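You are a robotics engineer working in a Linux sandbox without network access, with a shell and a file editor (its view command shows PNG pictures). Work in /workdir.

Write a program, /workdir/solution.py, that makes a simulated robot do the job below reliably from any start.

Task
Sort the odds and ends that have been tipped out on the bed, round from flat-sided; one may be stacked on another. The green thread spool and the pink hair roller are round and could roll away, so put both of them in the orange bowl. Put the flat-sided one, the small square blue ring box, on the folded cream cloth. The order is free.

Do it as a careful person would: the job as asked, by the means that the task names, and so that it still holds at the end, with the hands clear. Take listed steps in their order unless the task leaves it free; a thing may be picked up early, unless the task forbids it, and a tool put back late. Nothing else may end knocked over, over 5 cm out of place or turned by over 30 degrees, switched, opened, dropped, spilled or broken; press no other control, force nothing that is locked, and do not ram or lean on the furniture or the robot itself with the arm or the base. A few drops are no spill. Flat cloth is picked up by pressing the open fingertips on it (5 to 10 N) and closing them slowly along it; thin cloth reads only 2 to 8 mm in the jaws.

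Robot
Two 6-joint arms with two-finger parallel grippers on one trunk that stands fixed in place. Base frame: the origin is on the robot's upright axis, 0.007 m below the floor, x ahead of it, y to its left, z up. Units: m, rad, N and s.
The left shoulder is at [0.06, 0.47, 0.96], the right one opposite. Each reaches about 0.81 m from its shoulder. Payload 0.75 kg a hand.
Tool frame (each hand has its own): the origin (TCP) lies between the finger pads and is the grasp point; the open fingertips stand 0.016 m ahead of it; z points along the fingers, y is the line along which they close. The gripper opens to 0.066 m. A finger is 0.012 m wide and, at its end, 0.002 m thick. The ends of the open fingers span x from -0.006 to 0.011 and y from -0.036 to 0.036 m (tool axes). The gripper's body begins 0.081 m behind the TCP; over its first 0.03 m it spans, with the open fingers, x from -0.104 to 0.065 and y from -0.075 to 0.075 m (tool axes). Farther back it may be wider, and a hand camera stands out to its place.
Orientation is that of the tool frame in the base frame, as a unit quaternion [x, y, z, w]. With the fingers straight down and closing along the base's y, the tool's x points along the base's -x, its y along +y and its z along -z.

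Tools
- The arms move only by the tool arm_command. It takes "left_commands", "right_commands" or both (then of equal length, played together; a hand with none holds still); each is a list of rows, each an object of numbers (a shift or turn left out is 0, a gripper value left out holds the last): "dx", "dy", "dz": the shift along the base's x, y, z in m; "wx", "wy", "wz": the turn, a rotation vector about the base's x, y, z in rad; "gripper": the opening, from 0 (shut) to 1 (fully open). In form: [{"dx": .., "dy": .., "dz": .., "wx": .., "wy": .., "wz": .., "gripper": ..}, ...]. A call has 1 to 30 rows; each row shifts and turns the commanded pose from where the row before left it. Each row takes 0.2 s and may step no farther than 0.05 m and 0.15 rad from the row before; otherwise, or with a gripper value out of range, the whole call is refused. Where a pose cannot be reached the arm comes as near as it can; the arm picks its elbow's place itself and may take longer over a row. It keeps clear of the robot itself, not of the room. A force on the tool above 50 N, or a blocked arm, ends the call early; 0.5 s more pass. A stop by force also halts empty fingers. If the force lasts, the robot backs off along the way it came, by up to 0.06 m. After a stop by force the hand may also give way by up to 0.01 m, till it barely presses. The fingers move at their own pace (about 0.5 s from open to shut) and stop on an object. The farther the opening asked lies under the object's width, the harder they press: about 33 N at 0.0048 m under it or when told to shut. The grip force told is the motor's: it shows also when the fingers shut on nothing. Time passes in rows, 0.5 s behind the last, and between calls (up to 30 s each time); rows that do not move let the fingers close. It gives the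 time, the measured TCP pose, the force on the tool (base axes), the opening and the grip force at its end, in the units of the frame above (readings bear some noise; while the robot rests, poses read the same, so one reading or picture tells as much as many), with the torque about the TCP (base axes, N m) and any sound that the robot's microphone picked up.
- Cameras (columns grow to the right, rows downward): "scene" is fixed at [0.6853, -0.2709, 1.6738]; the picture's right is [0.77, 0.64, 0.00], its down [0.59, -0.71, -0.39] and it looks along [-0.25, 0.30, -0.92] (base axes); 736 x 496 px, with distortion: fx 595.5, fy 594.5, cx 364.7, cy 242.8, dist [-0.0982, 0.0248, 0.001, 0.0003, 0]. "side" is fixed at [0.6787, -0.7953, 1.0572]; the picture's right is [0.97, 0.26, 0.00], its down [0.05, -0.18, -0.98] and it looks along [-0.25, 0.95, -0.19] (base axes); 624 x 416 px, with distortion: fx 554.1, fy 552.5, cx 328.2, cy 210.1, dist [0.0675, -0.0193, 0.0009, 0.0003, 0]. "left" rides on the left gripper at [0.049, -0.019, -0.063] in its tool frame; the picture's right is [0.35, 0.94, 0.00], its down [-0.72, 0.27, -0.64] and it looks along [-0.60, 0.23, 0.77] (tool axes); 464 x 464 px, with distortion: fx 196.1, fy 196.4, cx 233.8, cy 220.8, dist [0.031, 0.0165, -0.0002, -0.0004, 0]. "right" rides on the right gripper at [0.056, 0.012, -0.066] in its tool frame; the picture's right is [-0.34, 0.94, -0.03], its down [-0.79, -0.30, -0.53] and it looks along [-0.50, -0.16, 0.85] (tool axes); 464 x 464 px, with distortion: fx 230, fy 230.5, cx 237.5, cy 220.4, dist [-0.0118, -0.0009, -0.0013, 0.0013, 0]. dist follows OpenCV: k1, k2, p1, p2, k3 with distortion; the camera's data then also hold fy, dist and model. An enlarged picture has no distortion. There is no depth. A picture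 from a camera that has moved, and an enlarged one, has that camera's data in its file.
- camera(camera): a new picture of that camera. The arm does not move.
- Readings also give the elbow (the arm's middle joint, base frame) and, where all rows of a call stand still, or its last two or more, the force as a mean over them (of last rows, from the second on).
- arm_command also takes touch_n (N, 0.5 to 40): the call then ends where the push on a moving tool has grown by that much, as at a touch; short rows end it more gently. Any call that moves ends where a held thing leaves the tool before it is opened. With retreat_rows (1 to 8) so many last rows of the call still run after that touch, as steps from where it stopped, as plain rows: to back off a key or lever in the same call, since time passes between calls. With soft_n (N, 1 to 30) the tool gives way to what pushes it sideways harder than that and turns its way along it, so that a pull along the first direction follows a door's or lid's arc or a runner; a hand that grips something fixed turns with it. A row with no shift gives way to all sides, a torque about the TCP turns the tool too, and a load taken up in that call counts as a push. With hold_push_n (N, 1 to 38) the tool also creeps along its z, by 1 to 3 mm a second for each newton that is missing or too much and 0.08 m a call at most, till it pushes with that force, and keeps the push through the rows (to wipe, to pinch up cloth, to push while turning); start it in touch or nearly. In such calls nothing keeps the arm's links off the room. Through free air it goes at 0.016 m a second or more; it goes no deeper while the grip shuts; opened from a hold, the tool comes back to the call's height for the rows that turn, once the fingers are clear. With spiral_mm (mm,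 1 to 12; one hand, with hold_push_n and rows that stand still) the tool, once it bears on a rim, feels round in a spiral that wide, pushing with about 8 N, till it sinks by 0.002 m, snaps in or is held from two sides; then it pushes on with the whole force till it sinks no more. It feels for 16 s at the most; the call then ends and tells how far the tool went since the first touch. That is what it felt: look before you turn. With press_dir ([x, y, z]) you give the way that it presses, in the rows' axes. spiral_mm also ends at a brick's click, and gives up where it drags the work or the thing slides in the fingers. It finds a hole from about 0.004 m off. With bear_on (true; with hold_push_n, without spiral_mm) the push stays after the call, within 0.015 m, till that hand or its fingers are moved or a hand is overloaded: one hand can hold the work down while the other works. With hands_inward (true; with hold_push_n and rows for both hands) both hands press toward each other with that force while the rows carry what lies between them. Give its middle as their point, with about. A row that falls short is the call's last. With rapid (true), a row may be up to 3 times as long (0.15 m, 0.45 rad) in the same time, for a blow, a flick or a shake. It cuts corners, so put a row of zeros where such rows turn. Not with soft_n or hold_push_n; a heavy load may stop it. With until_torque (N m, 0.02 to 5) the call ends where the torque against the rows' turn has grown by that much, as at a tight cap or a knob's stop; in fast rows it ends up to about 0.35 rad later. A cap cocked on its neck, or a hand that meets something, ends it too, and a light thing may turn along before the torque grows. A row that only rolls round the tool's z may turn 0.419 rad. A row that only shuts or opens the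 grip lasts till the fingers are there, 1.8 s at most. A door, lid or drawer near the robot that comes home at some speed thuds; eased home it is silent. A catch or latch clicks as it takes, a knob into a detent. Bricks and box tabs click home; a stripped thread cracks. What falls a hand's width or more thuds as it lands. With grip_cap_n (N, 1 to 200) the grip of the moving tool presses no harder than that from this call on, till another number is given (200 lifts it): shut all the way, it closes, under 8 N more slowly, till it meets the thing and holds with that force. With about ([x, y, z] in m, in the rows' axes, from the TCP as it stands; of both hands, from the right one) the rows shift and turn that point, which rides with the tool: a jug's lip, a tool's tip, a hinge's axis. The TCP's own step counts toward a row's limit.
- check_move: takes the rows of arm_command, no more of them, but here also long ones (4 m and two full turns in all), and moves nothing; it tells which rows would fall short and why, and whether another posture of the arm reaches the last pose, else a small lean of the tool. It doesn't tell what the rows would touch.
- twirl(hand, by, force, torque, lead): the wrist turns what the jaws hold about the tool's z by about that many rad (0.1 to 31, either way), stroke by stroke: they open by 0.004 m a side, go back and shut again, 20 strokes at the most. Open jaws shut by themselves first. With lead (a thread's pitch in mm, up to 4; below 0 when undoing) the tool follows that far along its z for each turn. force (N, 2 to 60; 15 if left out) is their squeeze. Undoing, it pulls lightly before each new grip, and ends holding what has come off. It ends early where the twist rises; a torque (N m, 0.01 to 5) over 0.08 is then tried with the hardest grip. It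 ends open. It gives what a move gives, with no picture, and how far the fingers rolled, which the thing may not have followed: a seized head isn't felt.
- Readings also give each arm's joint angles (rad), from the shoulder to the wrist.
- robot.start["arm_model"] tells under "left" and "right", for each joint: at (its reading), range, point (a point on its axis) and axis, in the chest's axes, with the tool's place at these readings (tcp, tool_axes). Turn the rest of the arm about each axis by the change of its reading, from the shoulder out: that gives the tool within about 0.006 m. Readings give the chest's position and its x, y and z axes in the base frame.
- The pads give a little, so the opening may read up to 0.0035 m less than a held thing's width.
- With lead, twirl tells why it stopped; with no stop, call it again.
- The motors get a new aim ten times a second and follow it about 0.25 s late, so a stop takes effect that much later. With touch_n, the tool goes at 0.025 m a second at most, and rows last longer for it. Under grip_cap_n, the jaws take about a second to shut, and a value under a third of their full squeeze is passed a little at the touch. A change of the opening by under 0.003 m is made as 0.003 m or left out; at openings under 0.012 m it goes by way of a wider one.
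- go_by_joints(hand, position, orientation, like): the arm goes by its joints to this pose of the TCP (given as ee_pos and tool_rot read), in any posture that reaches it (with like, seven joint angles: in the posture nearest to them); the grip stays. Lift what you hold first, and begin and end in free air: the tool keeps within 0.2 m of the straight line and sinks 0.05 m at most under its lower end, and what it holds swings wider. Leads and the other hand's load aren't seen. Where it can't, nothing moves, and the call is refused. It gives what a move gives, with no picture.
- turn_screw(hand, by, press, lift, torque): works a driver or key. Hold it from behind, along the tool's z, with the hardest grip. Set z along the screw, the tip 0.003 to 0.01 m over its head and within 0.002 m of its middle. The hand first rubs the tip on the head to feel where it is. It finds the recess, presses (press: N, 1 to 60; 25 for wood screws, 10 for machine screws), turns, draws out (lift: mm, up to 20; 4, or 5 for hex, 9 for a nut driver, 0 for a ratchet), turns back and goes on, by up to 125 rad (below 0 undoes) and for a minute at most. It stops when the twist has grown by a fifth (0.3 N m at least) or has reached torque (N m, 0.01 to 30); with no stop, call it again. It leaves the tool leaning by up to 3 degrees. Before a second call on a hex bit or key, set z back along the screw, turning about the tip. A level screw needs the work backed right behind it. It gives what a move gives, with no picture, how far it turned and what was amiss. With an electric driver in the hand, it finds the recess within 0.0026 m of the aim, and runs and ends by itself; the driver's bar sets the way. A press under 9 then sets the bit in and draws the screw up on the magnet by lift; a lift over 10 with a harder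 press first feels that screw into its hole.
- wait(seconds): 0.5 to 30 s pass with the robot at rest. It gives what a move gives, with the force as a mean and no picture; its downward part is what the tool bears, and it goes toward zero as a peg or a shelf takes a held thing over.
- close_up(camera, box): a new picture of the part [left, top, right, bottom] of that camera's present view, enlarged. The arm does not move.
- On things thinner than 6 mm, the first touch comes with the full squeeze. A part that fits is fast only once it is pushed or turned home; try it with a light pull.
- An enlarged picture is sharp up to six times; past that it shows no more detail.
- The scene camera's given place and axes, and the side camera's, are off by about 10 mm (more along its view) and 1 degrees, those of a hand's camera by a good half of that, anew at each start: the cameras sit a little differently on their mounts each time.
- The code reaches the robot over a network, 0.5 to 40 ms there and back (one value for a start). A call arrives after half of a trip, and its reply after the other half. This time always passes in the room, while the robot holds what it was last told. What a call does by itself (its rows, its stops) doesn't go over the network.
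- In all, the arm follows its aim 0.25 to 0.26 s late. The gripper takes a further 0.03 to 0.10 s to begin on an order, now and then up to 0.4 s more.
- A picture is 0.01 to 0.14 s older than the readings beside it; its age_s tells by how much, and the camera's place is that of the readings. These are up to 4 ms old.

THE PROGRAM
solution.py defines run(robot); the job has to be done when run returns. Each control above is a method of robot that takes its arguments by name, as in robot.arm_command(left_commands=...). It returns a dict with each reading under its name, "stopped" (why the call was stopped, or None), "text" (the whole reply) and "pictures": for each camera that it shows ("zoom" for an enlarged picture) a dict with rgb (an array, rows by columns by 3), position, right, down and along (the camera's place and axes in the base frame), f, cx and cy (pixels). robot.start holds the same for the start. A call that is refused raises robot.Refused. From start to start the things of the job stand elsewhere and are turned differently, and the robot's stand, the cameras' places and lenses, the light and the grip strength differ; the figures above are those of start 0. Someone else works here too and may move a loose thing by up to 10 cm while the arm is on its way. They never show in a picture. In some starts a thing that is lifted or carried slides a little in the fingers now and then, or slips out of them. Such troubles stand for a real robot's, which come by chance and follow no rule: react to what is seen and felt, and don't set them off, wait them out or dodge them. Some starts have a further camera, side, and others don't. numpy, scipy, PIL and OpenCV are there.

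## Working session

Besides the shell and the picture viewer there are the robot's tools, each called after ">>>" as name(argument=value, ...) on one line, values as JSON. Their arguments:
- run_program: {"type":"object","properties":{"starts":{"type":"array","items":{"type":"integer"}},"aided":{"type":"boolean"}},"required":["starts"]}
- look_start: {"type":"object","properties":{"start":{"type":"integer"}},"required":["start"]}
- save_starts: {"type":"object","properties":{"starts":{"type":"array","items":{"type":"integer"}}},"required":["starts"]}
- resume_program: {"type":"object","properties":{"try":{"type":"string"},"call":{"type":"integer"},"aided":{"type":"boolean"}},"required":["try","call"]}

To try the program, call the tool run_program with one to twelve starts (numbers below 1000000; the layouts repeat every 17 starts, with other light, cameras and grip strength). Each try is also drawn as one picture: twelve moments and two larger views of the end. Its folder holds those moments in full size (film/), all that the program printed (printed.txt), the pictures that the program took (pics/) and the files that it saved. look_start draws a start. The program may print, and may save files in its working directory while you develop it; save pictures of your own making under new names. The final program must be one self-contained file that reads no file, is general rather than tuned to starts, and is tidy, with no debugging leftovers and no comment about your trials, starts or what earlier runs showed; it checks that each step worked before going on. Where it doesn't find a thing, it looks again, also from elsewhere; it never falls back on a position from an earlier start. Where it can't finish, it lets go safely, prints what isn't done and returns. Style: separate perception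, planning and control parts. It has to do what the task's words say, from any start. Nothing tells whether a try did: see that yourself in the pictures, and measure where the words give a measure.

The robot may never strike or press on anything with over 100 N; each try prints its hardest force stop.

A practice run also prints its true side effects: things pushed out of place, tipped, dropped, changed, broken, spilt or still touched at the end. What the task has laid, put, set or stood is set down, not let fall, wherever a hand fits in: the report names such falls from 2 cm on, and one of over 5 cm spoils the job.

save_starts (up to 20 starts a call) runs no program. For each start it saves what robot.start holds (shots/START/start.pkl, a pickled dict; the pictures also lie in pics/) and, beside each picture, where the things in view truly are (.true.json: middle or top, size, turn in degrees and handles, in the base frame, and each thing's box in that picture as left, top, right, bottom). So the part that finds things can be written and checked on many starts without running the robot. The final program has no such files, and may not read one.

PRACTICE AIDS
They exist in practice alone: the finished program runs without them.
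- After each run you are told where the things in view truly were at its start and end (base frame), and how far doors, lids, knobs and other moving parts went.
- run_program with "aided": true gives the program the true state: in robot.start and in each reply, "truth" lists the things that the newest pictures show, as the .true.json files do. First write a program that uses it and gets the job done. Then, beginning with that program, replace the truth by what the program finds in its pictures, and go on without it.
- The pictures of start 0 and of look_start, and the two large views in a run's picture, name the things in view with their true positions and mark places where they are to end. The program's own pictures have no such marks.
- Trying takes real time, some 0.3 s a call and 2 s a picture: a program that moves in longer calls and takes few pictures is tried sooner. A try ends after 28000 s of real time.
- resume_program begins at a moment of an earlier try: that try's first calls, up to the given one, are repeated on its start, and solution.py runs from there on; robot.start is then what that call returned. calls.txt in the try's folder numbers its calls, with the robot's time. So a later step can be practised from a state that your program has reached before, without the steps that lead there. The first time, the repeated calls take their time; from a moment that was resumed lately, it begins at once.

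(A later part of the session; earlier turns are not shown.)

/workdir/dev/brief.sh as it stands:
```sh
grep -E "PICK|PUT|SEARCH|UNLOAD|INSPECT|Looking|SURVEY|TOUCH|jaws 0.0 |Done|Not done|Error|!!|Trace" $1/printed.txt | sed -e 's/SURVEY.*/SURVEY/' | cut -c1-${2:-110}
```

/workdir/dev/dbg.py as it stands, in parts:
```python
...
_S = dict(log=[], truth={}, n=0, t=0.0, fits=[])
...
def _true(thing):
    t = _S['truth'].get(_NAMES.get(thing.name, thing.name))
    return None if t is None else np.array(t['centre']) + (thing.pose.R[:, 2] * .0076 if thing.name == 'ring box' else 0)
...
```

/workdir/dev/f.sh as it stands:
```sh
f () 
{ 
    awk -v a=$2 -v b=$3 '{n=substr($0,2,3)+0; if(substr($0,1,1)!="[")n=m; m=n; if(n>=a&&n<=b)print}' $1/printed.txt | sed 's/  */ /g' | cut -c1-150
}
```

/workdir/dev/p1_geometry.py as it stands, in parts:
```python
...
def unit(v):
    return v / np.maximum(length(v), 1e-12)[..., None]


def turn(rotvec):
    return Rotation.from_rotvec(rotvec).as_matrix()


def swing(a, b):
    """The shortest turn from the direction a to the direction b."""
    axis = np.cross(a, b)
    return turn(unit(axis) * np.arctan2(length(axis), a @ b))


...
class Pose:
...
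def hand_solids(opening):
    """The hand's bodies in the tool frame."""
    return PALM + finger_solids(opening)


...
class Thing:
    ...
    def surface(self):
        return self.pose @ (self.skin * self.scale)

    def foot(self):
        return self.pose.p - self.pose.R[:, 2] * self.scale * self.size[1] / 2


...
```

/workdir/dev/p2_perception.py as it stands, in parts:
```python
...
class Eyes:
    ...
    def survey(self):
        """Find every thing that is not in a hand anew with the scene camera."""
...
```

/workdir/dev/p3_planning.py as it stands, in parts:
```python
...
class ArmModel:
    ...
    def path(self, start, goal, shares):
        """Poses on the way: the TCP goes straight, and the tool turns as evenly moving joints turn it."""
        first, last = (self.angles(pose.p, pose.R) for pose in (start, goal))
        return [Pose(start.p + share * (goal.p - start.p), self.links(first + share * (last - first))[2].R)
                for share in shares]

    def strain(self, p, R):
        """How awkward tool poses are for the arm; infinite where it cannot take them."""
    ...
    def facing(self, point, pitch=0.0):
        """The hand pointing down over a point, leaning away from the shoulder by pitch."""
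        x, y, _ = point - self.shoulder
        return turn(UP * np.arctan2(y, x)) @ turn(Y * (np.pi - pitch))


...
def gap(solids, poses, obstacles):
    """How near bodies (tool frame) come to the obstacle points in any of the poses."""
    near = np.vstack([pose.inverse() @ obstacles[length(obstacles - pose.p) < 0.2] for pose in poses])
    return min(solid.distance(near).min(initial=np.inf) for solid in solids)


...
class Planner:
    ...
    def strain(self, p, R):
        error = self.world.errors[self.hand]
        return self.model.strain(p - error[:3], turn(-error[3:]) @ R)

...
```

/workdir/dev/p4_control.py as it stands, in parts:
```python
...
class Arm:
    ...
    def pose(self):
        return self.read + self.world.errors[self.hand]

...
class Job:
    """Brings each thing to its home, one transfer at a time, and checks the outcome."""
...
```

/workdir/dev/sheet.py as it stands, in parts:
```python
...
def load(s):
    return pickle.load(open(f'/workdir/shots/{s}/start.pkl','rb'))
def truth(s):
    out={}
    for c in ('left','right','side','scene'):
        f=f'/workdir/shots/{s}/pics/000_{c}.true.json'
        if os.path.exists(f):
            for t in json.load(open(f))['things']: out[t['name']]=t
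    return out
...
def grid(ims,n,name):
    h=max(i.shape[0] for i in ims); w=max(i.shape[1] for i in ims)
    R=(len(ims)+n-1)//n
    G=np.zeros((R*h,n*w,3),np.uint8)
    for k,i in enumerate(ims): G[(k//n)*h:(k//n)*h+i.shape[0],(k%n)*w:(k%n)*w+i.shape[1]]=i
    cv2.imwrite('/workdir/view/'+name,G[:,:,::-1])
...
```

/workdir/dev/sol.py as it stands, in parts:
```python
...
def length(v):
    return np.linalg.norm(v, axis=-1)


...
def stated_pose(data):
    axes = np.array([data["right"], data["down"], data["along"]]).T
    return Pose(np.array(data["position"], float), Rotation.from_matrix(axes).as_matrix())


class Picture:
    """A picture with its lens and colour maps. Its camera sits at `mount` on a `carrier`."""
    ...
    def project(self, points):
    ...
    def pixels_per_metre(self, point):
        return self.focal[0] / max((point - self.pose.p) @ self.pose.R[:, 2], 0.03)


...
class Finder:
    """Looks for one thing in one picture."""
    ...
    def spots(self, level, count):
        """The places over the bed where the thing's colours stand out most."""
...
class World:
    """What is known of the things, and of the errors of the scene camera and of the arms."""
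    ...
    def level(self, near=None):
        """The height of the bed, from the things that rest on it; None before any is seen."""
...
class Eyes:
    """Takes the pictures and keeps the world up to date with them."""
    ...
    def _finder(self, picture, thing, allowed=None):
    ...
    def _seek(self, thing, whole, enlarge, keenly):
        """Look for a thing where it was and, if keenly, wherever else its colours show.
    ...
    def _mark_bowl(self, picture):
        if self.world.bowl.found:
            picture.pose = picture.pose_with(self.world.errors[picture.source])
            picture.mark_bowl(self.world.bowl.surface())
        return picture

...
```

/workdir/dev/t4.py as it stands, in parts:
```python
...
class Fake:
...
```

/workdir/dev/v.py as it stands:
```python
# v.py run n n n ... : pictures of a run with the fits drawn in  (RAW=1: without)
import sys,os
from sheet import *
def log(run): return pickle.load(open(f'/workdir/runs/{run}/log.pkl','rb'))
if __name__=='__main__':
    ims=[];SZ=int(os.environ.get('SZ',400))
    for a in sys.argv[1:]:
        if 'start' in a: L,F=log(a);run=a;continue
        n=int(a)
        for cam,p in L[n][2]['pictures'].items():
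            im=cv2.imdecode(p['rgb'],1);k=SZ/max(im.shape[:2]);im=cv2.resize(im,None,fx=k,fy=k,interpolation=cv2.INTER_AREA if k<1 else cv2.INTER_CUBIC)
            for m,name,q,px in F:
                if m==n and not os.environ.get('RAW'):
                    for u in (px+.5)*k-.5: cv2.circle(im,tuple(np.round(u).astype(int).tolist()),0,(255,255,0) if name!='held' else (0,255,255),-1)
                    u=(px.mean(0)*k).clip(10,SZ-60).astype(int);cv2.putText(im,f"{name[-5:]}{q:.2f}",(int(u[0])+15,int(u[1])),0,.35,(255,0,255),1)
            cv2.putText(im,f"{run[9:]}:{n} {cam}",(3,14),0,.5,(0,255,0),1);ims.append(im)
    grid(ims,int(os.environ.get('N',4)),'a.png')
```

View /workdir/view/a.png

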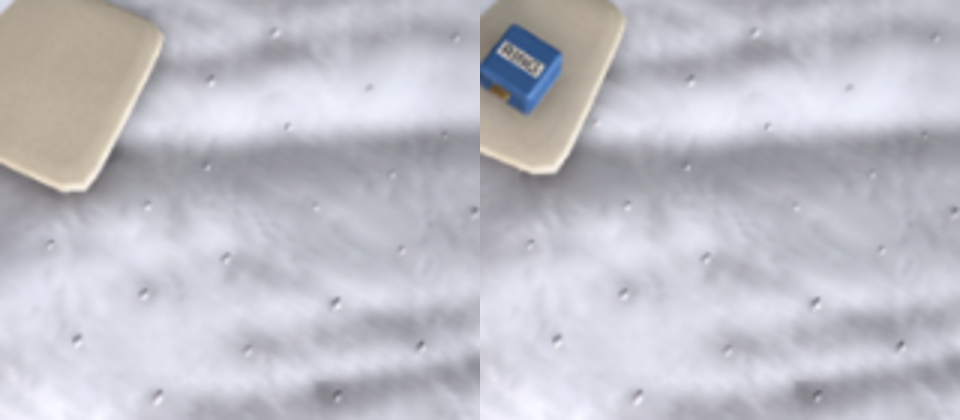

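```bash
cd /workdir && . dev/f.sh; f runs/006_start44 67 98 | grep -v -E "cloth|cork|ng box" | cut -c1-110; cat dev/rp.py dev/t4.py
```

```text
[ 67 99.8] SURVEY [-3.7 -0. -2.9 0.7 1. -0.3] cpu 6.7
[ 67 99.8] SEARCH right thread spool
[ 68 110.5] move r 362,-20,1004 short 1,2,4 Fz -7.9 trim -4,-5,-17 o 0.0656
[ 69 110.5] see right bowl q0.90 p 606,-59,737 z -1,-10,99 s0.99 err -0,5,2 
[ 69 110.5] see right spool q0.55 p 560,-59,788 z -68,-5,73 s1.00 err 580,389,772 MOVED BAD
[ 69 110.5] see right roller q0.76 p 471,10,734 z 3,-11,99 s1.00 err 1,7,-2 
[ 69 110.5] glance r 0,-1,2,1,3,2 cpu 5.8
[ 70 119.9] move r 310,-470,1050 short 1,2,-6 Fz 2.0 trim -4,-4,-22 o 0.0656
[ 70 119.9] jaws 0.066 0.0656 0.0
[ 70 119.9] jaws 0.066 0.066 0.0
[ 70 119.9] plan right hair roller 25.9 tilt 30 q [ 46. 66. 55. 21. 32. -28.] cpu 7.7
[ 70 119.9] plan left hair roller inf cpu 0.4
[ 70 119.9] INSPECT right bowl
[ 70 119.9] PICK right hair roller 
[ 71 129.0] jaws 0.052000000000000005 0.0522 0.1
[ 71 129.0] plan right hair roller 25.9 tilt 30 q [ 46. 66. 55. 21. 32. -28.] cpu 7.7
[ 72 140.4] move r 458,-37,880 short 1,-0,7 Fz 2.5 trim -3,-4,-16 o 0.0522
[ 73 140.4] see right bowl q0.69 p 605,-58,735 z 0,-11,99 s1.00 err -1,6,-0 
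[ 73 140.4] MISS thread spool [0.36]
[ 73 140.4] see right roller q0.74 p 469,10,734 z 4,-11,99 s0.99 err -1,7,-2 
[ 73 140.4] glance r 5,-1,2,1,2,1 cpu 0.9
[ 73 140.4] plan right hair roller 25.7 tilt 30 q [ 46. 66. 56. 22. 32. -28.] cpu 7.0
[ 74 150.3] move r 473,6,802 short 3,0,2 Fz 4.1 trim -0,-3,-15 o 0.0522
[ 75 150.3] see right roller q0.78 p 469,10,735 z 4,-11,99 s0.99 err -1,7,-1 
[ 75 150.3] glance r 6,-1,1,1,2,1 cpu 0.2
[ 75 150.3] plan right hair roller 25.6 tilt 30 q [ 46. 66. 56. 22. 31. -28.] cpu 7.2
[ 76 160.4] move r 469,8,753 short -1,-1,-0 Fz 5.7 trim -1,-4,-15 o 0.0522
[ 77 160.4] see right roller q0.88 p 468,10,735 z 4,-12,99 s0.99 err -2,7,-1 
[ 77 160.4] glance r 6,-1,1,1,2,1 cpu 0.2
[ 78 161.9] jaws 0.0 0.0259 22.9
[ 79 163.3] move r 469,9,777 short 3,2,7 Fz -10.5 trim 1,-3,-10 o 0.0259
[ 79 163.3] PUT right bowl 
[ 80 163.3] grip q0.79 8,0,14 -43,-1,-90 was 9,0,16 -44,-0,-90
[ 80 163.3] glance r 6,-1,1,1,2,1 cpu 0.1
[ 81 165.8] move r 466,7,891 short -2,-4,-2 Fz -9.5 trim -1,-6,-11 o 0.0259
[ 82 168.0] move r 603,-84,891 short -2,4,-0 Fz -1.8 trim -3,-3,-11 o 0.0259
[ 83 168.0] see right bowl q0.94 p 604,-59,734 z 1,-11,99 s1.00 err -2,5,-1 
[ 83 168.0] MISS thread spool [0.17]
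[ 83 168.0] grip q0.80 9,0,14 -43,-1,-90 was 8,0,14 -43,-1,-90
[ 83 168.0] glance r 2,1,3,1,3,2 cpu 0.6
Looking again: the right hand has no way to set the hair roller down
[ 84 171.3] move r 466,7,890 short 2,-0,0 Fz -2.1 trim -1,-3,-11 o 0.0259
[ 85 171.3] see scene bowl q0.83 p 603,-59,734 z 0,-11,99 s1.00 err -3,5,-1 
[ 92 171.3] MISS thread spool [0.09, 0.38, 0.01, 0.02, 0.2, 0.02, 0.02, 0.03, 0.02]
[ 94 171.3] SURVEY [-1.6 -2.1 -6.1 0.8 1.2 -0.2] cpu 5.9
[ 94 171.3] PUT right bowl 
[ 95 171.3] see right bowl q0.76 p 603,-59,734 z 0,-11,99 s1.00 err -3,5,-1 
[ 95 171.3] grip q0.78 8,0,14 -43,-1,-90 was 9,0,14 -43,-1,-90
[ 95 171.3] glance r 4,-2,2,1,3,1 cpu 0.3
[ 96 180.4] move r 597,-71,856 short 0,-0,-1 Fz -0.1 trim -1,-3,-12 o 0.0259
[ 97 180.4] see right bowl q0.91 p 603,-59,735 z 0,-11,99 s1.00 err -3,5,0 
[ 97 180.4] grip q0.83 9,0,14 -43,-1,-90 was 8,0,14 -43,-1,-90
[ 97 180.4] glance r 4,-1,3,2,3,1 cpu 0.2
Looking again: stopped in row 3 (right hand): the force on the tool changed by as much as was asked; the comma
[ 98 182.3] PUT right 
# replay a logged run's pictures through the present perception
import sys,time
from v import *
import soldbg as S
from z import proj
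def dec(p,n): return dict(p,rgb=cv2.imdecode(p['rgb'],1),n=n)
class Fake:
    Refused=RuntimeError
    def __init__(s,L): s.L=L;s.start=L[0][2];s.n=0
    def camera(s,camera): return {'pictures':{camera:dec(s.L[s.n][2]['pictures'][camera],s.n)}}
    def close_up(s,camera,box):
        p=dec(s.L[s.n][2]['pictures'][camera],-1);m=s.n+1;c=(np.array(box[:2])+box[2:])/2;best=[]
        while m<len(s.L) and s.L[m][0]=='close_up':
            b=np.array(s.L[m][1]['box']);best.append((np.max(np.abs(c-(b[:2]+b[2:])/2)/(b[2]-b[0])/[1.7,1]),m));m+=1
        if best and min(best)[0]<.3: m=min(best)[1];return {'pictures':{'zoom':dec(s.L[m][2]['pictures']['zoom'],m)}}
        k=3;im=cv2.resize(p['rgb'][box[1]:box[3],box[0]:box[2]],None,fx=k,fy=k,interpolation=cv2.INTER_CUBIC)
        return {'pictures':{'zoom':dict(p,rgb=im,f=p['f']*k,fy=p['fy']*k,cx=(p['cx']-box[0]+.5)*k-.5,cy=(p['cy']-box[1]+.5)*k-.5)}}
def replay(run,spans):
    L,_=log(run);F=Fake(L);j=S.Job(F);w=j.world
    for n,(name,kw,rep) in enumerate(L):
        F.n=S._S['n']=n
        for t in rep.get('truth') or []: S._S['truth'][t['name']]=t
        if name=='arm_command':
            a=j.arms['left' if 'left_commands' in kw else 'right'];before=a.pose;ld=a.load;a._take_reading(rep);a.load=ld;g=kw[a.hand+'_commands'][-1].get('gripper')
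            if g==0:
                t=min((t for t in j.homes if t.pose),key=lambda t:S.length(t.pose.p-a.pose.p))
                if a.spans(t): a.load,a.grip,t.found=t,S.seated(t,before),False
            elif a.load and (g or not a.spans(a.load)): w.relocate(a.load,before@a.grip);a.load=None
        if name!='camera': continue
        c=kw['camera']
        if c!='scene' and len(j.eyes.mount_fits[c])<2: j.eyes.calibrate(j.arms[c]);continue
        if not any(a<=n<=b for a,b in spans): continue
        if c=='scene': j.eyes.survey();continue
        a=j.arms[c];z=a.pose.R[:,2]
        j.eyes.glance(a,j.homes[a.load] if a.load else min((t for t in w.things[:5] if t.pose),key=lambda t:S.length(np.cross(t.pose.p-a.pose.p,z))+.02*(not t.is_small)))
    os.makedirs('/workdir/runs/rep'+run[3:],exist_ok=True);pickle.dump((L,S._S['fits']),open('/workdir/runs/rep'+run[3:]+'/log.pkl','wb'))
if __name__=='__main__':
    v=list(map(int,sys.argv[2:])) or [0,9999];replay(sys.argv[1],list(zip(v[::2],v[1::2])))
# survey + planning on the saved start pictures (close-ups faked by cropping)
import sys
from sheet import *
import soldbg as S
class Fake:
    Refused=RuntimeError
    def __init__(s,d): s.start=d
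    def camera(s,camera): return {'pictures':{camera:s.start['pictures'][camera]}}
    def close_up(s,camera,box):
        p=s.start['pictures'][camera];k=3;im=cv2.resize(p['rgb'][box[1]:box[3],box[0]:box[2]],None,fx=k,fy=k,interpolation=cv2.INTER_CUBIC)
        return {'pictures':{'zoom':dict(p,rgb=im,f=p['f']*k,fy=p['fy']*k,cx=(p['cx']-box[0]+.5)*k-.5,cy=(p['cy']-box[1]+.5)*k-.5)}}
if __name__=='__main__':
  for s in map(int,sys.argv[1:]):
    print('==',s);S._S['truth']=truth(s);j=S.Job(Fake(load(s)));j.eyes.survey()
    for t in j.homes:
        if t.found and j.homes[t].found:
            try:a,h,_=j.choose(t);print(t.name,a.hand,h and h.name)
            except S.Setback as e:print(e)
        t.found=False
```

```bash
cd /workdir/dev && cat > t5.py <<'E'
from t4 import *
import io,contextlib
def world(s):
    S._S['truth']=T=truth(s);j=S.Job(Fake(load(s)))
    with contextlib.redirect_stdout(io.StringIO()): j.eyes.survey()
    for t in j.world.things:
        if t.pose: t.pose=S.Pose(S._true(t),t.pose.R)
    return j,T
if __name__=='__main__':
    j,T=world(44);w=j.world;a=j.arms['right'];print(T['drip bowl'],w.bowl.pose.R[:,2],a.model.hand,a.model.upper,a.model.fore,np.degrees(a.model.most_lean))
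    w.bowl.pose=S.Pose(w.bowl.pose.p,S.swing(S.UP,S.unit(np.array([0,-.11,1]))))
    ob=w.bowl.surface();inw=S.unit((a.model.shoulder-w.bowl.pose.p)*[1,1,0])
    for h in (.041,.048,.056,.066):
      print('h',h)
      for pitch in (15,20,25,30,35):
        row=[]
        for r in (.035,.028,.021,.014,.007,0,-.007):
            p=w.bowl.foot()+w.bowl.pose.R[:,2]*h+w.bowl.pose.R@inw*r;R=a.model.facing(p,np.radians(pitch))
            row.append('%5.1f/%3.0f'%(a.model.strain(p,R),1000*S.gap(S.hand_solids(.05),[S.Pose(p,R)],ob)))
        print(pitch,*row)
E
python t5.py; for s in 0 1 2 3 4 5 23 7 8 9 44 11 29 13 14 15 16; do python - <<E
import sys; sys.path.insert(0,'/workdir/dev')
from sheet import *
T=truth($s)
print($s%17,*['%s %.3f/%.3f'%(n[-6:],np.hypot(T[n]['centre'][0]-.06,T[n]['centre'][1]+.47),np.hypot(T[n]['centre'][0]-.06,T[n]['centre'][1]-.47)) for n in ('drip bowl','thread spool','hair roller','polishing cloth') if n in T])
E
done
```

```text
{'name': 'drip bowl', 'centre': [0.606, -0.064, 0.735], 'size': [0.16, 0.156, 0.091], 'yaw': 32.0, 'tilt': 7, 'foot_top_z': [0.677, 0.794], 'box': [260, 373, 357, 476]} [-0.  -0.1  1. ] 0.19972055477591683 0.30580665460385265 0.2999680816353633 81.2256161572323
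h 0.041
15   inf/-12   inf/ -6   inf/ -4   inf/ -3   inf/ -4   inf/ -4   inf/  0
20   1.0/-12   inf/-11   inf/ -6   inf/ -6   inf/ -8   inf/-10   inf/ -4
25   0.0/-12   0.3/-12   1.0/-10   inf/ -6   inf/-12   inf/-15   inf/-10
30   0.1/-12   0.0/-12   0.0/-12   0.4/-10   1.1/ -6   inf/-11   inf/-13
35   1.0/-12   0.7/-12   0.5/-12   0.3/-11   0.3/ -7   0.7/ -9   1.5/-14
h 0.048
15   inf/-10   inf/ -5   inf/ -2   inf/ -0   inf/  3   inf/  2   inf/  1
20   0.7/-11   1.6/ -9   inf/ -6   inf/ -1   inf/ -2   inf/ -4   inf/ -4
25   0.0/-11   0.1/-12   0.7/ -8   1.6/ -6   inf/ -6   inf/ -9   inf/ -8
30   0.0/-11   0.0/-12   0.0/-12   0.2/ -7   0.8/ -8   1.7/-13   inf/-12
35   0.9/-11   0.7/-12   0.5/-12   0.3/-12   0.2/ -6   0.4/ -8   1.1/-14
h 0.056
15   inf/ -7   inf/ -3   inf/  1   inf/  3   inf/  6   inf/  9   inf/  8
20   0.4/ -9   1.2/ -5   inf/ -3   inf/  1   inf/  4   inf/  4   inf/  2
25   0.0/-10   0.0/ -9   0.4/ -4   1.1/ -2   inf/  0   inf/ -1   inf/ -4
30   0.0/-10   0.0/-10   0.0/ -9   0.1/ -5   0.4/ -3   1.2/ -6   inf/ -9
35   0.8/-10   0.6/-10   0.4/-11   0.3/ -8   0.1/ -6   0.2/-10   0.6/-14
h 0.066
15   inf/ -2   inf/  1   inf/  5   inf/  8   inf/  9   inf/ 13   inf/ 16
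20   0.2/ -5   0.8/  0   1.8/  2   inf/  4   inf/  8   inf/ 11   inf/ 12
25   0.0/ -6   0.0/ -3   0.2/ -2   0.7/  3   1.7/  5   inf/  7   inf/  5
30   0.0/ -9   0.0/ -7   0.0/ -2   0.0/ -1   0.2/  2   0.8/  3   1.7/ -0
35   0.7/-10   0.5/ -8   0.3/ -6   0.2/ -3   0.1/ -0   0.0/ -2   0.3/ -6
0 p bowl 0.604/0.875  spool 0.694/0.667 roller 0.649/0.709  cloth 0.856/0.578
1 p bowl 0.472/0.898  spool 0.549/0.675 roller 0.493/0.744  cloth 0.713/0.549
2 p bowl 0.377/0.913  spool 0.488/0.706 roller 0.490/0.783  cloth 0.665/0.595
3 p bowl 0.367/0.910  spool 0.475/0.693 roller 0.396/0.746  cloth 0.652/0.575
4 p bowl 0.390/0.909  spool 0.497/0.689 roller 0.428/0.744  cloth 0.674/0.578
5 p bowl 0.425/0.924  spool 0.523/0.708 roller 0.482/0.769  cloth 0.693/0.595
6 p bowl 0.463/0.954  spool 0.538/0.734 roller 0.456/0.798  cloth 0.701/0.623
7 p bowl 0.465/0.908  spool 0.556/0.689 roller 0.497/0.733  cloth 0.722/0.576
8 p bowl 0.399/0.898  spool 0.517/0.689 roller 0.458/0.783  cloth 0.694/0.583
9 p bowl 0.456/0.928  spool 0.541/0.717 roller 0.510/0.791  cloth 0.705/0.599
10 p bowl 0.680/0.764  spool 0.677/0.534 roller 0.626/0.621  cloth 0.789/0.354
11 p bowl 0.422/0.877  spool 0.531/0.661 roller 0.455/0.690  cloth 0.705/0.542
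12 p bowl 0.463/0.904  spool 0.564/0.690 roller 0.516/0.829  cloth 0.736/0.589
13 p bowl 0.460/0.874  spool 0.567/0.669 roller 0.523/0.734  cloth 0.739/0.561
14 p bowl 0.443/0.907  spool 0.506/0.674 roller 0.464/0.748  cloth 0.678/0.532
15 p bowl 0.523/0.896  spool 0.597/0.674 roller 0.533/0.726  cloth 0.754/0.551
16 p bowl 0.480/0.849  spool 0.569/0.626 roller 0.496/0.690  cloth 0.738/0.501
```

```bash
cd /workdir/dev && cat > t6.py <<'E'
from t5 import *
j,T=world(44);w=j.world;a=j.arms['right'];print(load(44)['arm_model']['right']['range'])
w.bowl.pose=S.Pose(w.bowl.pose.p,S.swing(S.UP,S.unit(np.array([0,-.11,1]))))
ob=w.bowl.surface();inw=S.unit((a.model.shoulder-w.bowl.pose.p)*[1,1,0]);sd=np.cross(S.UP,inw)
hs=S.hand_solids(.047)
for h in (.046,.054):
  print('h',h, '   rolls',list(range(-150,181,30)))
  for pitch in (20,25,30,35):
    row=[]
    for roll in range(-150,181,30):
        best=-99
        for r in np.arange(-.007,.036,.0035):
          for q in (-.01,0,.01):
            p=w.bowl.foot()+w.bowl.pose.R[:,2]*h+w.bowl.pose.R@(inw*r+sd*q);R=a.model.facing(p,np.radians(pitch))
            if a.model.strain(p,R)<9: best=max(best,1000*S.gap(hs,[S.Pose(p,R@S.turn(S.UP*np.radians(roll)))],ob))
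        row.append('%4.0f'%best)
    print(pitch,*row)
E
python t6.py
```

```text
[[-3.05433, 3.05433], [-1.81514, 1.22173], [0.0, 0.0], [0.03491, 3.10669], [-3.05433, 3.05433], [-1.8326, 2.19911], [-3.05433, 3.05433]]
h 0.046    rolls [-150, -120, -90, -60, -30, 0, 30, 60, 90, 120, 150, 180]
20  -10   -7   -6   -6  -10   -6  -10   -7   -6   -6  -10   -6
25   -4   -6   -5   -5   -6   -5   -4   -6   -5   -5   -6   -3
30   -1   -5   -4   -5   -7   -4   -5   -5   -5   -4   -3    0
35   -1   -3   -3   -6   -6   -5   -6   -5   -3   -3   -2    0
h 0.054    rolls [-150, -120, -90, -60, -30, 0, 30, 60, 90, 120, 150, 180]
20   -5   -8   -7   -7   -8   -3   -5   -8   -7   -7   -7   -3
25   -2   -6   -5   -6   -3    0   -2   -6   -5   -5   -3    0
30    4   -0   -1   -2   -4   -3   -4   -4   -1   -2    1    4
35    1   -3   -3   -4   -7   -5   -5   -6   -3   -4   -1    3
```

```bash
cd /workdir && . dev/f.sh; f runs/006_start1 15 19 | grep -v -E "cloth|cork|ng box|roller"; grep "out of reach" runs/006_start*/printed.txt | cut -c1-330; f runs/006_start42 0 21 | cut -c1-110; for s in 8 9 13; do echo == $s; sh dev/brief.sh runs/006_start$s 80 | grep -E -B1 "Looking|SEARCH"; done
```

```text
[ 15 22.4] jaws 0.047 0.047 0.1
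[ 15 22.4] plan right thread spool 0.5 tilt 10 q [ 49. 72. 30. -6. 87. -20.] cpu 3.4
[ 16 28.6] move r 441,-49,936 short 7,7,10 Fz -0.5 trim 6,7,7 o 0.047
[ 17 28.6] see right spool q0.91 p 444,-71,783 z -5,-0,100 s1.00 err -4,11,-3 
[ 17 28.6] glance r -4,6,1,-0,-0,-2 cpu 0.5
[ 17 28.6] plan right thread spool 0.7 tilt 10 q [ 49. 72. 30. -6. 87. -20.] cpu 1.5
[ 18 31.4] !! right hand out of reach, approached as far as the arm can: row 1 (row 1: the arm is stretched; short by 0.02 m and 0.035 rad)
Looking again: the right hand does not get to where it is sent
[ 19 35.1] move r 310,-470,1050 short -1,-2,-7 Fz 4.3 trim -1,-2,-5 o 0.047
runs/006_start1/printed.txt:[ 18  31.4]    !! right hand out of reach, approached as far as the arm can: row 1 (row 1: the arm is stretched; short by 0.02 m and 0.035 rad)
runs/006_start13/printed.txt:[ 18  32.8]    !! right hand out of reach, approached as far as the arm can: row 17 (row 17: the arm is stretched; short by 0.004 m and 0.017 rad)
runs/006_start9/printed.txt:[ 21  38.2]    !! right hand out of reach, approached as far as the arm can: row 1 (row 1: the arm is stretched; short by 0.01 m and 0.017 rad)
runs/006_start9/printed.txt:[ 31  63.1]    !! right hand out of reach, approached as far as the arm can: row 1 (row 1: the arm is stretched; short by 0.013 m and 0.017 rad)
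[ 1 0.0] cal right False [(0.98, array([ 49.4, 16.5, -71.2]))]
[ 2 0.0] cal left False [(0.96, array([ 53.1, -15.1, -70.7]))]
[ 3 2.6] move r 310,-470,1050 short -2,0,-2 Fz 4.5 trim -2,0,-2 o 0.0659
[ 3 2.6] jaws 0.066 0.0659 0.1
[ 4 5.9] move l 310,470,1050 short 1,0,-7 Fz -4.3 trim 0,0,-5 o 0.0659
[ 4 5.9] jaws 0.066 0.0659 0.1
[ 5 5.9] see scene bowl q0.95 p 445,-358,727 z -9,-6,99 s1.00 err 5,-14,0 MOVED 
[ 6 5.9] see scene spool q0.90 p 429,-126,767 z 15,22,96 s1.00 err -2,-17,-5 MOVED 
[ 6 5.9] see scene ng box q0.83 p 433,-123,711 z -5,3,100 s1.00 err 3,-14,-13 MOVED 
[ 6 5.9] see scene cloth q0.72 p 495,64,724 z -1,3,100 s1.00 err 6,-12,16 MOVED 
[ 14 5.9] MISS hair roller [0.37, 0.45, 0.2, 0.43, 0.15, 0.4, 0.38, 0.11]
[ 15 5.9] see scene cork q0.91 p 539,-194,683 z -5,9,99 s1.00 err 6,-18,-21 MOVED 
[ 15 5.9] SURVEY [ 0. -0. 0. -0. -0. 0.] cpu 8.0
[ 15 5.9] SEARCH right hair roller
[ 16 15.8] move r 397,-372,927 short 1,-1,-2 Fz -1.4 trim -1,-1,-3 o 0.0659
[ 17 15.8] cal right True [(0.98, array([ 49.4, 16.5, -71.2])), (0.9, array([ 49.4, 16.6, -71. ]))]
[ 18 17.3] move r 426,-364,947 short 1,-1,1 Fz -3.3 trim 0,-2,-2 o 0.0659
[ 19 17.3] see right bowl q0.97 p 443,-349,728 z -9,-6,99 s1.00 err 3,-5,1 
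[ 19 17.3] see right spool q0.81 p 425,-113,774 z 11,21,97 s0.99 err -6,-4,2 
[ 19 17.3] see right ng box q0.89 p 431,-113,714 z -6,3,100 s0.99 err 1,-4,-10 
[ 19 17.3] see right roller q0.65 p 431,-372,805 z 37,-3,-93 s1.00 err -79,-170,94 MOVED BAD
[ 19 17.3] glance r 0,-3,0,-3,-1,3 cpu 2.3
[ 20 21.4] move r 310,-470,1050 short -2,-0,-2 Fz 4.3 trim -2,-2,-3 o 0.0659
[ 20 21.4] jaws 0.066 0.0659 0.1
[ 20 21.4] jaws 0.066 0.0659 0.1
[ 20 21.4] plan right thread spool inf cpu 10.6
[ 20 21.4] plan left thread spool inf cpu 0.2
[ 20 21.4] SEARCH right bowl
[ 21 34.0] move r 423,-357,943 short 1,2,1 Fz -1.3 trim -0,-1,-3 o 0.0659
== 8
[ 17  25.8] PICK right thread spool 
Looking again: stopped in row 3 (right hand): the force on the tool changed by a
--
[ 30  50.5] PICK right thread spool 
Looking again: stopped in row 4 (right hand): the force on the tool changed by a
--
[ 77 144.2] PICK right thread spool 
Looking again: stopped in row 1 (right hand): the force on the tool changed by a
== 9
[ 21  38.2]    !! right hand out of reach, approached as far as the arm can: row
Looking again: the right hand does not get to where it is sent
--
[ 31  63.1]    !! right hand out of reach, approached as far as the arm can: row
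Looking again: the right hand does not get to where it is sent
== 13
[ 52  76.4] PICK right hair roller 
Looking again: stopped in row 4 (right hand): the force on the tool changed by a
```

```bash
cd /workdir && python - <<'E'
import pickle,numpy as np
np.set_printoptions(precision=3,suppress=True)
log,_=pickle.load(open('/workdir/runs/006_start1/log.pkl','rb'))
for n in (16,18):
    name,kw,rep=log[n]
    print(n,rep['right_ee_pos'],rep['right_joint angles'],rep['right_tool_rot'])
    if n==18:
        for r in kw['right_commands']: print(np.array(list(r.values())))
        print(rep['text'].split('\n')[-2:])
E
. dev/f.sh; f runs/006_start9 15 22 | grep -v "see "; cd dev; SZ=420 python v.py 006_start42 7 8 19 
```

```text
16 [0.4364, -0.0638, 0.93] [0.862, 1.061, 0.0, 0.267, -0.117, 1.957, -0.422] [-0.582, 0.808, -0.07, -0.057]
18 [0.4373, -0.0626, 0.9324] [0.862, 1.089, 0.0, 0.201, -0.119, 1.986, -0.426] [-0.582, 0.808, -0.069, -0.053]
[ 0.005  0.005  0.02   0.027 -0.023  0.001]
[ 0.004 -0.003 -0.009 -0.    -0.    -0.005]
[ 0.002 -0.001 -0.013  0.     0.     0.002]
[ 0.002 -0.001 -0.016  0.     0.     0.002]
[ 0.002 -0.001 -0.016  0.001  0.001  0.002]
[-0.001 -0.005 -0.04  -0.036  0.033  0.001]
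[ 0.001 -0.001 -0.009  0.001  0.001  0.001]
[ 0.    -0.    -0.003  0.     0.     0.   ]
['chest position: [0.0001, 0.0, 0.9599]', 'chest axes: [[1.0, 0.0, 0.0], [0.0, 1.0, 0.0], [0.0, 0.0, 1.0]]']
[ 15 22.8] glance r 4,-7,7,-3,-3,3 cpu 0.5
[ 16 24.7] move r 486,-360,906 short 5,1,0 Fz 5.8 trim 2,-0,-3 o 0.066
[ 17 24.7] glance r 4,-6,7,-4,-3,4 cpu 0.4
[ 17 24.7] PICK right thread spool 
[ 18 26.0] jaws 0.047 0.0469 0.1
[ 18 26.0] plan right thread spool 0.9 tilt 15 q [ 45. 68. 35. -12. 86. -46.] cpu 5.0
[ 19 34.9] move r 470,-92,950 short 7,12,24 Fz -0.1 trim 7,9,7 o 0.0469
[ 20 34.9] glance r 4,0,9,-2,-3,3 cpu 0.6
[ 20 34.9] plan right thread spool 1.0 tilt 15 q [ 45. 67. 37. -12. 85. -46.] cpu 2.0
[ 21 38.2] !! right hand out of reach, approached as far as the arm can: row 1 (row 1: the arm is stretched; short by 0.01 m and 0.017 rad)
Looking again: the right hand does not get to where it is sent
[ 22 42.8] move r 310,-470,1050 short 0,-3,-5 Fz 2.6 trim 0,-2,-4 o 0.0469
```

View /workdir/view/a.png

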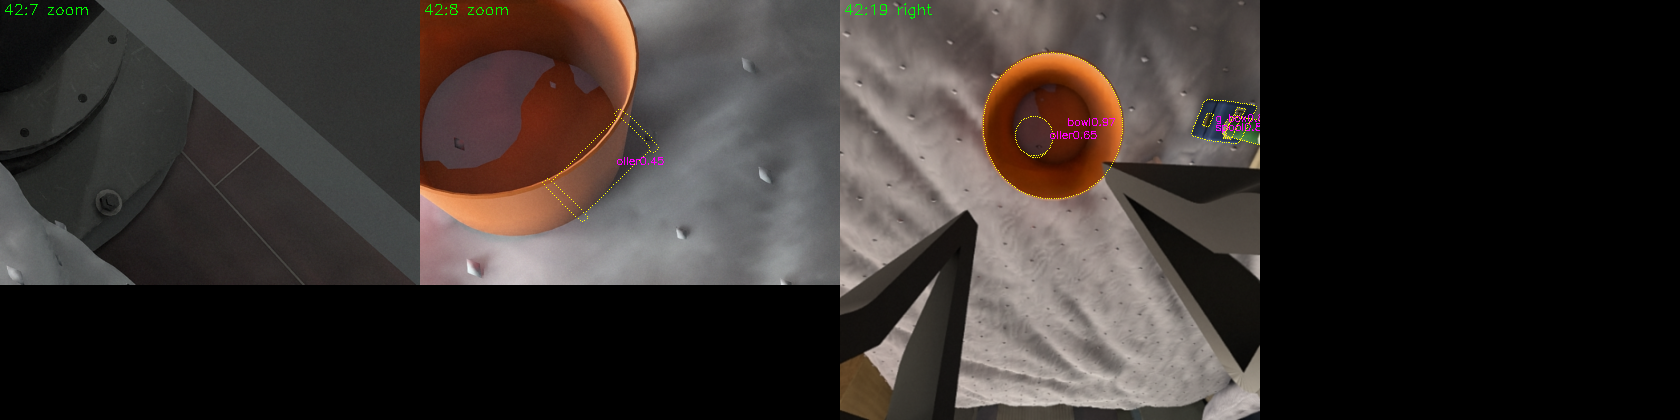

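```bash
cd /workdir/dev; SZ=330 N=4 python v.py 006_start42 5 9 10 11 12 13 14 15; cat v.py
```

```text
# v.py run n n n ... : pictures of a run with the fits drawn in  (RAW=1: without)
import sys,os
from sheet import *
def log(run): return pickle.load(open(f'/workdir/runs/{run}/log.pkl','rb'))
if __name__=='__main__':
    ims=[];SZ=int(os.environ.get('SZ',400))
    for a in sys.argv[1:]:
        if 'start' in a: L,F=log(a);run=a;continue
        n=int(a)
        for cam,p in L[n][2]['pictures'].items():
            im=cv2.imdecode(p['rgb'],1);k=SZ/max(im.shape[:2]);im=cv2.resize(im,None,fx=k,fy=k,interpolation=cv2.INTER_AREA if k<1 else cv2.INTER_CUBIC)
            for m,name,q,px in F:
                if m==n and not os.environ.get('RAW'):
                    for u in (px+.5)*k-.5: cv2.circle(im,tuple(np.round(u).astype(int).tolist()),0,(255,255,0) if name!='held' else (0,255,255),-1)
                    u=(px.mean(0)*k).clip(10,SZ-60).astype(int);cv2.putText(im,f"{name[-5:]}{q:.2f}",(int(u[0])+15,int(u[1])),0,.35,(255,0,255),1)
            cv2.putText(im,f"{run[9:]}:{n} {cam}",(3,14),0,.5,(0,255,0),1);ims.append(im)
    grid(ims,int(os.environ.get('N',4)),'a.png')
```

View /workdir/view/a.png

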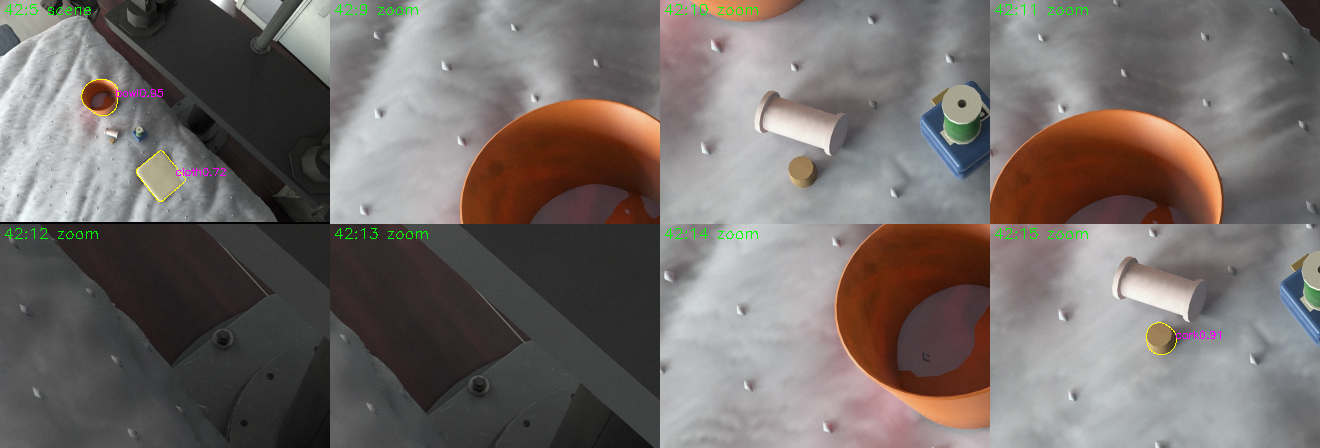

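```bash
cd /workdir/dev; cat sheet.py | head -30; cat > t7.py <<'E'
from sheet import *
import sol as S,os,sys
starts=sorted(int(d) for d in os.listdir('/workdir/shots'))
ims=[]
for s in starts:
    T=truth(s);d=load(s)['pictures']['scene'];P=S.Picture(d,'scene',S.stated_pose(d));w=S.World()
    out=[]
    for t in (w.roller,w.spool,w.box,w.cork):
        if t.name not in T or 'box' not in T[t.name]: out.append('-');continue
        b=np.array(T[t.name]['box']);c=(b[:2]+b[2:])/2
        sp=S.Finder(P,t,[],None).spots(.69,20);k=[i for i,x in enumerate(sp) if S.length(P.project(x)-c)<16]
        out.append(k[0] if k else 'X')
    b=np.array(T['hair roller']['box']);c=((b[:2]+b[2:])/2).astype(int)
    pa=(slice(c[1]-8,c[1]+9),slice(c[0]-8,c[0]+9));r=P.chroma[pa][...,0];m=(P.light[pa]>np.percentile(P.light[pa],60))
    print(s,*out,'r %.2f y %.2f b %.2f'%(np.median(r[m]),np.median(P.chroma[pa][...,1][m]),np.median(P.light[pa][m])),end=' | ')
    im=cv2.resize(np.ascontiguousarray(d['rgb'][max(c[1]-25,0):c[1]+25,c[0]-25:c[0]+25]),(120,120),interpolation=cv2.INTER_CUBIC);cv2.putText(im,str(s),(2,12),0,.4,(0,255,0));ims.append(im)
grid(ims,9,'a.png')
E
python t7.py
```

```text
import pickle,json,os,sys,numpy as np,cv2
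def load(s):
    return pickle.load(open(f'/workdir/shots/{s}/start.pkl','rb'))
def truth(s):
    out={}
    for c in ('left','right','side','scene'):
        f=f'/workdir/shots/{s}/pics/000_{c}.true.json'
        if os.path.exists(f):
            for t in json.load(open(f))['things']: out[t['name']]=t
    return out
def starts():
    return [s for s in sorted(map(int,os.listdir('/workdir/shots'))) if os.path.exists(f'/workdir/shots/{s}/start.pkl')]
def grid(ims,n,name):
    h=max(i.shape[0] for i in ims); w=max(i.shape[1] for i in ims)
    R=(len(ims)+n-1)//n
    G=np.zeros((R*h,n*w,3),np.uint8)
    for k,i in enumerate(ims): G[(k//n)*h:(k//n)*h+i.shape[0],(k%n)*w:(k%n)*w+i.shape[1]]=i
    cv2.imwrite('/workdir/view/'+name,G[:,:,::-1])
if __name__=='__main__':
    S=starts()
    ims=[];cr=[]
    for s in S:
        d=load(s);t=truth(s);im=d['pictures']['scene']['rgb'].copy()
        p=d['pictures']['scene']
        print(s,p['position'],p['along'],p['f'],im.shape,list(d['pictures']),[ (d['pictures'][c]['f'],d['pictures'][c]['rgb'].shape) for c in('left','right')],d['left_ee_pos'],d['right_ee_pos'])
        b=t['thread spool']['box'];b2=t['hair roller']['box'];cx=(b[0]+b[2]+b2[0]+b2[2])//4;cy=(b[1]+b[3]+b2[1]+b2[3])//4
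        c=cv2.resize(im[cy-60:cy+60,cx-60:cx+60],None,fx=2.7,fy=2.7,interpolation=cv2.INTER_CUBIC)
        cv2.putText(c,str(s),(5,20),0,.7,(255,255,0),2);cr.append(c)
        im=cv2.resize(im,None,fx=.6,fy=.6,interpolation=cv2.INTER_AREA);cv2.putText(im,str(s),(5,20),0,.7,(255,255,0),2);ims.append(im)
    grid(ims[:16],4,'scenes.png');grid(cr,5,'crops.png')
0 0 0 0 - r 0.08 y 0.01 b 0.07 | 1 1 0 - 0 r 0.11 y 0.04 b 0.09 | 2 4 0 0 0 r 0.08 y 0.01 b 0.12 | 3 0 0 0 0 r 0.06 y 0.01 b -0.02 | 4 1 0 0 4 r 0.01 y 0.02 b 0.32 | 5 1 0 0 4 r 0.08 y 0.01 b 0.19 | 7 0 0 0 0 r 0.09 y 0.02 b 0.16 | 8 0 0 0 0 r -0.05 y 0.02 b 0.25 | 9 2 0 0 0 r 0.09 y 0.04 b 0.04 | 11 2 0 - 2 r 0.02 y -0.00 b 0.07 | 13 2 0 0 0 r 0.09 y 0.07 b 0.10 | 14 0 0 0 0 r 0.06 y 0.00 b 0.18 | 15 0 0 0 1 r 0.09 y 0.01 b 0.11 | 16 0 0 0 0 r 0.06 y 0.03 b 0.34 | 17 3 0 0 - r 0.08 y 0.03 b 0.05 | 18 0 0 0 - r 0.11 y 0.02 b 0.16 | 19 0 0 0 0 r 0.10 y 0.05 b 0.17 | 23 0 0 0 - r 0.01 y 0.02 b 0.32 | 25 4 0 0 0 r 0.09 y 0.03 b 0.14 | 29 0 0 0 3 r 0.05 y 0.02 b 0.27 | 36 0 0 0 0 r 0.08 y 0.03 b 0.16 | 40 0 0 0 3 r 0.04 y 0.02 b 0.04 | 42 4 0 0 0 r 0.03 y 0.03 b 0.32 | 44 0 0 0 0 r 0.07 y 0.03 b 0.16 | 53 2 0 0 - r 0.09 y 0.05 b 0.25 | 1001 1 0 0 0 r 0.08 y 0.02 b 0.31 | 1002 5 0 0 0 r 0.10 y 0.04 b 0.08 | 1003 7 0 0 - r 0.08 y 0.04 b -0.02 | 1004 0 0 0 0 r 0.01 y -0.01 b 0.31 | 1005 1 0 0 0 r 0.10 y 0.03 b 0.29 | 1006 0 0 0 0 r 0.07 y 0.02 b 0.13 | 500007 1 1 - 0 r 0.09 y 0.02 b -0.09 | 500008 2 0 0 0 r 0.05 y 0.01 b -0.09 | 500009 0 0 0 0 r 0.06 y 0.01 b 0.04 | 500010 0 0 0 0 r 0.05 y -0.00 b 0.14 | 
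```

View /workdir/view/a.png

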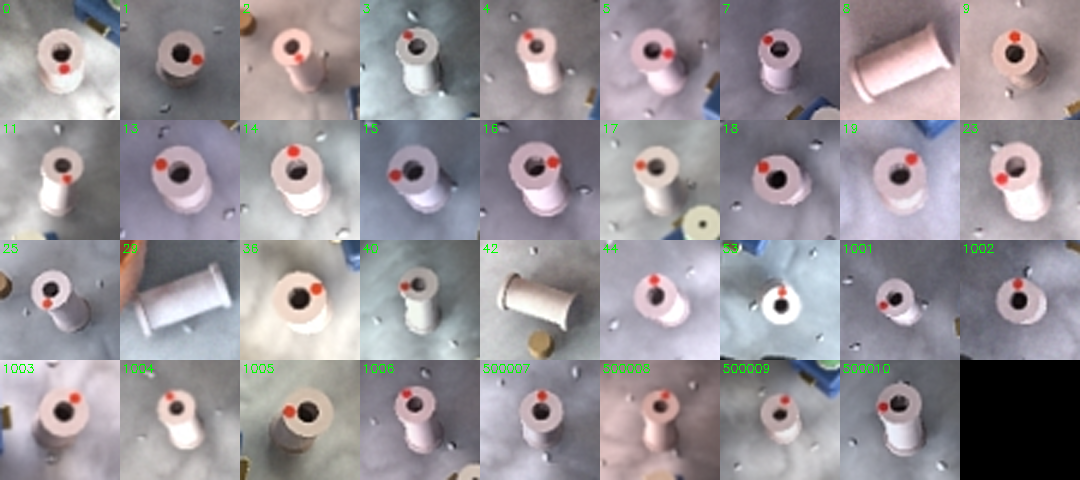

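```bash
cd /workdir/dev; nproc; cat > mkset.py <<'E'
# collect whole-scene pictures with truth from saved starts and runs
from v import *
import glob
out=[]
for s in starts():
    out.append((f's{s}',load(s)['pictures']['scene'],{t['name']:t for t in json.load(open(f'/workdir/shots/{s}/pics/000_scene.true.json'))['things']}))
for d in sorted(glob.glob('/workdir/runs/0*/log.pkl')):
    run=d.split('/')[-2]
    try: L,_=log(run)
    except Exception: continue
    last=None
    for n,(name,kw,rep) in enumerate(L):
        if name=='camera' and kw['camera']=='scene' and rep.get('truth'):
            T={t['name']:t for t in rep['truth']};key=np.array([T[k]['centre'] if k in T else [0,0,0] for k in ('thread spool','hair roller','ring box')])
            if last is not None and np.abs(key-last).max()<.01: continue
            last=key;p=rep['pictures']['scene'];out.append((f'{run[1:3]}_{run[9:]}:{n}',dict(p,rgb=cv2.imdecode(p['rgb'],1)),T))
print(len(out));pickle.dump(out,open('set.pkl','wb'))
E
python mkset.py; cat > t8.py <<'E'
from sheet import *
import sol as S
from multiprocessing import Pool
cv2.setNumThreads(1)
D=pickle.load(open('set.pkl','rb'))
class A:
    load=None;hand='right'
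    def solids(s): return []
    class model: shoulder=np.array([.06,-.47,.96])
def one(i):
    name,d,T=D[i];P=S.Picture(d,'scene',S.stated_pose(d));w=S.World();e=S.Eyes(None,w,{'right':A()})
    e._seek(w.bowl,P,lambda s:P,True);e._mark_bowl(P)
    if not w.bowl.found or 'drip bowl' not in T: return name,['nobowl']
    off=P.project(w.bowl.pose.p)-P.project(np.array(T['drip bowl']['centre']));out=[]
    for t in (w.roller,w.spool,w.box,w.cork):
        if t.name not in T or T[t.name]['centre'][2]<.5: out.append(0);continue
        c=P.project(np.array(T[t.name]['centre']))+off
        sp=e._finder(P,t).spots(w.level(),15);k=[i for i,x in enumerate(sp) if S.length(P.project(x)-c)<.028*P.pixels_per_metre(x)]
        inb=S.length(np.array(T[t.name]['centre'])-T['drip bowl']['centre'])<.06
        out.append((k[0] if k else 'X') and f"{t.name[-4:]}{'*'*int(inb)}{k[0] if k else 'X'}")
    return name,[o for o in out if o]
if __name__=='__main__':
    with Pool() as p: R=p.map(one,range(len(D)))
    print(' | '.join(n+' '+' '.join(o) for n,o in R if o))
E
export OMP_NUM_THREADS=1; time python t8.py
```

```text
2
97
s2 ller2 | s4 ller1 | s8 ller1 | s9 ller1 | s13 ller1 | s15 pool1 | s25 ller1 | s29 ller1 | s42 ller2 | s53 corkX | s1002 ller4 | s1003 ller7 | s500007 pool1 | 05_0:5 ller1 | 05_0:43 ller1 | 05_0:277 ller*3 | 05_0:338 ller*3 | 05_0:371 ller*3 | 05_2:5 ller2 | 05_2:41 ller1 | 05_2:70 ller*2 | 05_2:113 ller*3 | 05_29:84 ller1 | 05_29:147 ller1 | 05_29:282 ller1 | 05_29:326 ller1 | 05_29:364 ller1 | 05_29:393 ller1 | 05_44:103 ller*12 | 05_44:202 ller*12 | 06_1:73 llerX corkX | 06_1:118 llerX corkX | 06_1:213 ller*3 | 06_13:5 ller1 | 06_13:48 ller3 | 06_13:94 ller*3 | 06_13:135 ller*3 | 06_29:39 pool3 | 06_3:40 pool*2 | 06_3:72 ller*3 pool*3 | 06_3:106 ller*1 pool*3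 | 06_42:5 ller3 | 06_42:70 ller2 | 06_42:152 ller3 | 06_42:175 ller7 | 06_42:213 ller*1 | 06_44:85 ller13 | 06_8:5 ller1 | 06_8:123 ller*2 | 06_8:157 ller*2 | 06_9:5 ller3 | 06_9:67 ller*2 | 06_9:99 ller*2 pool*1 | 06_9:135 ller*2 pool*3
real	0m23.718s
user	0m38.039s
sys	0m5.405s
```

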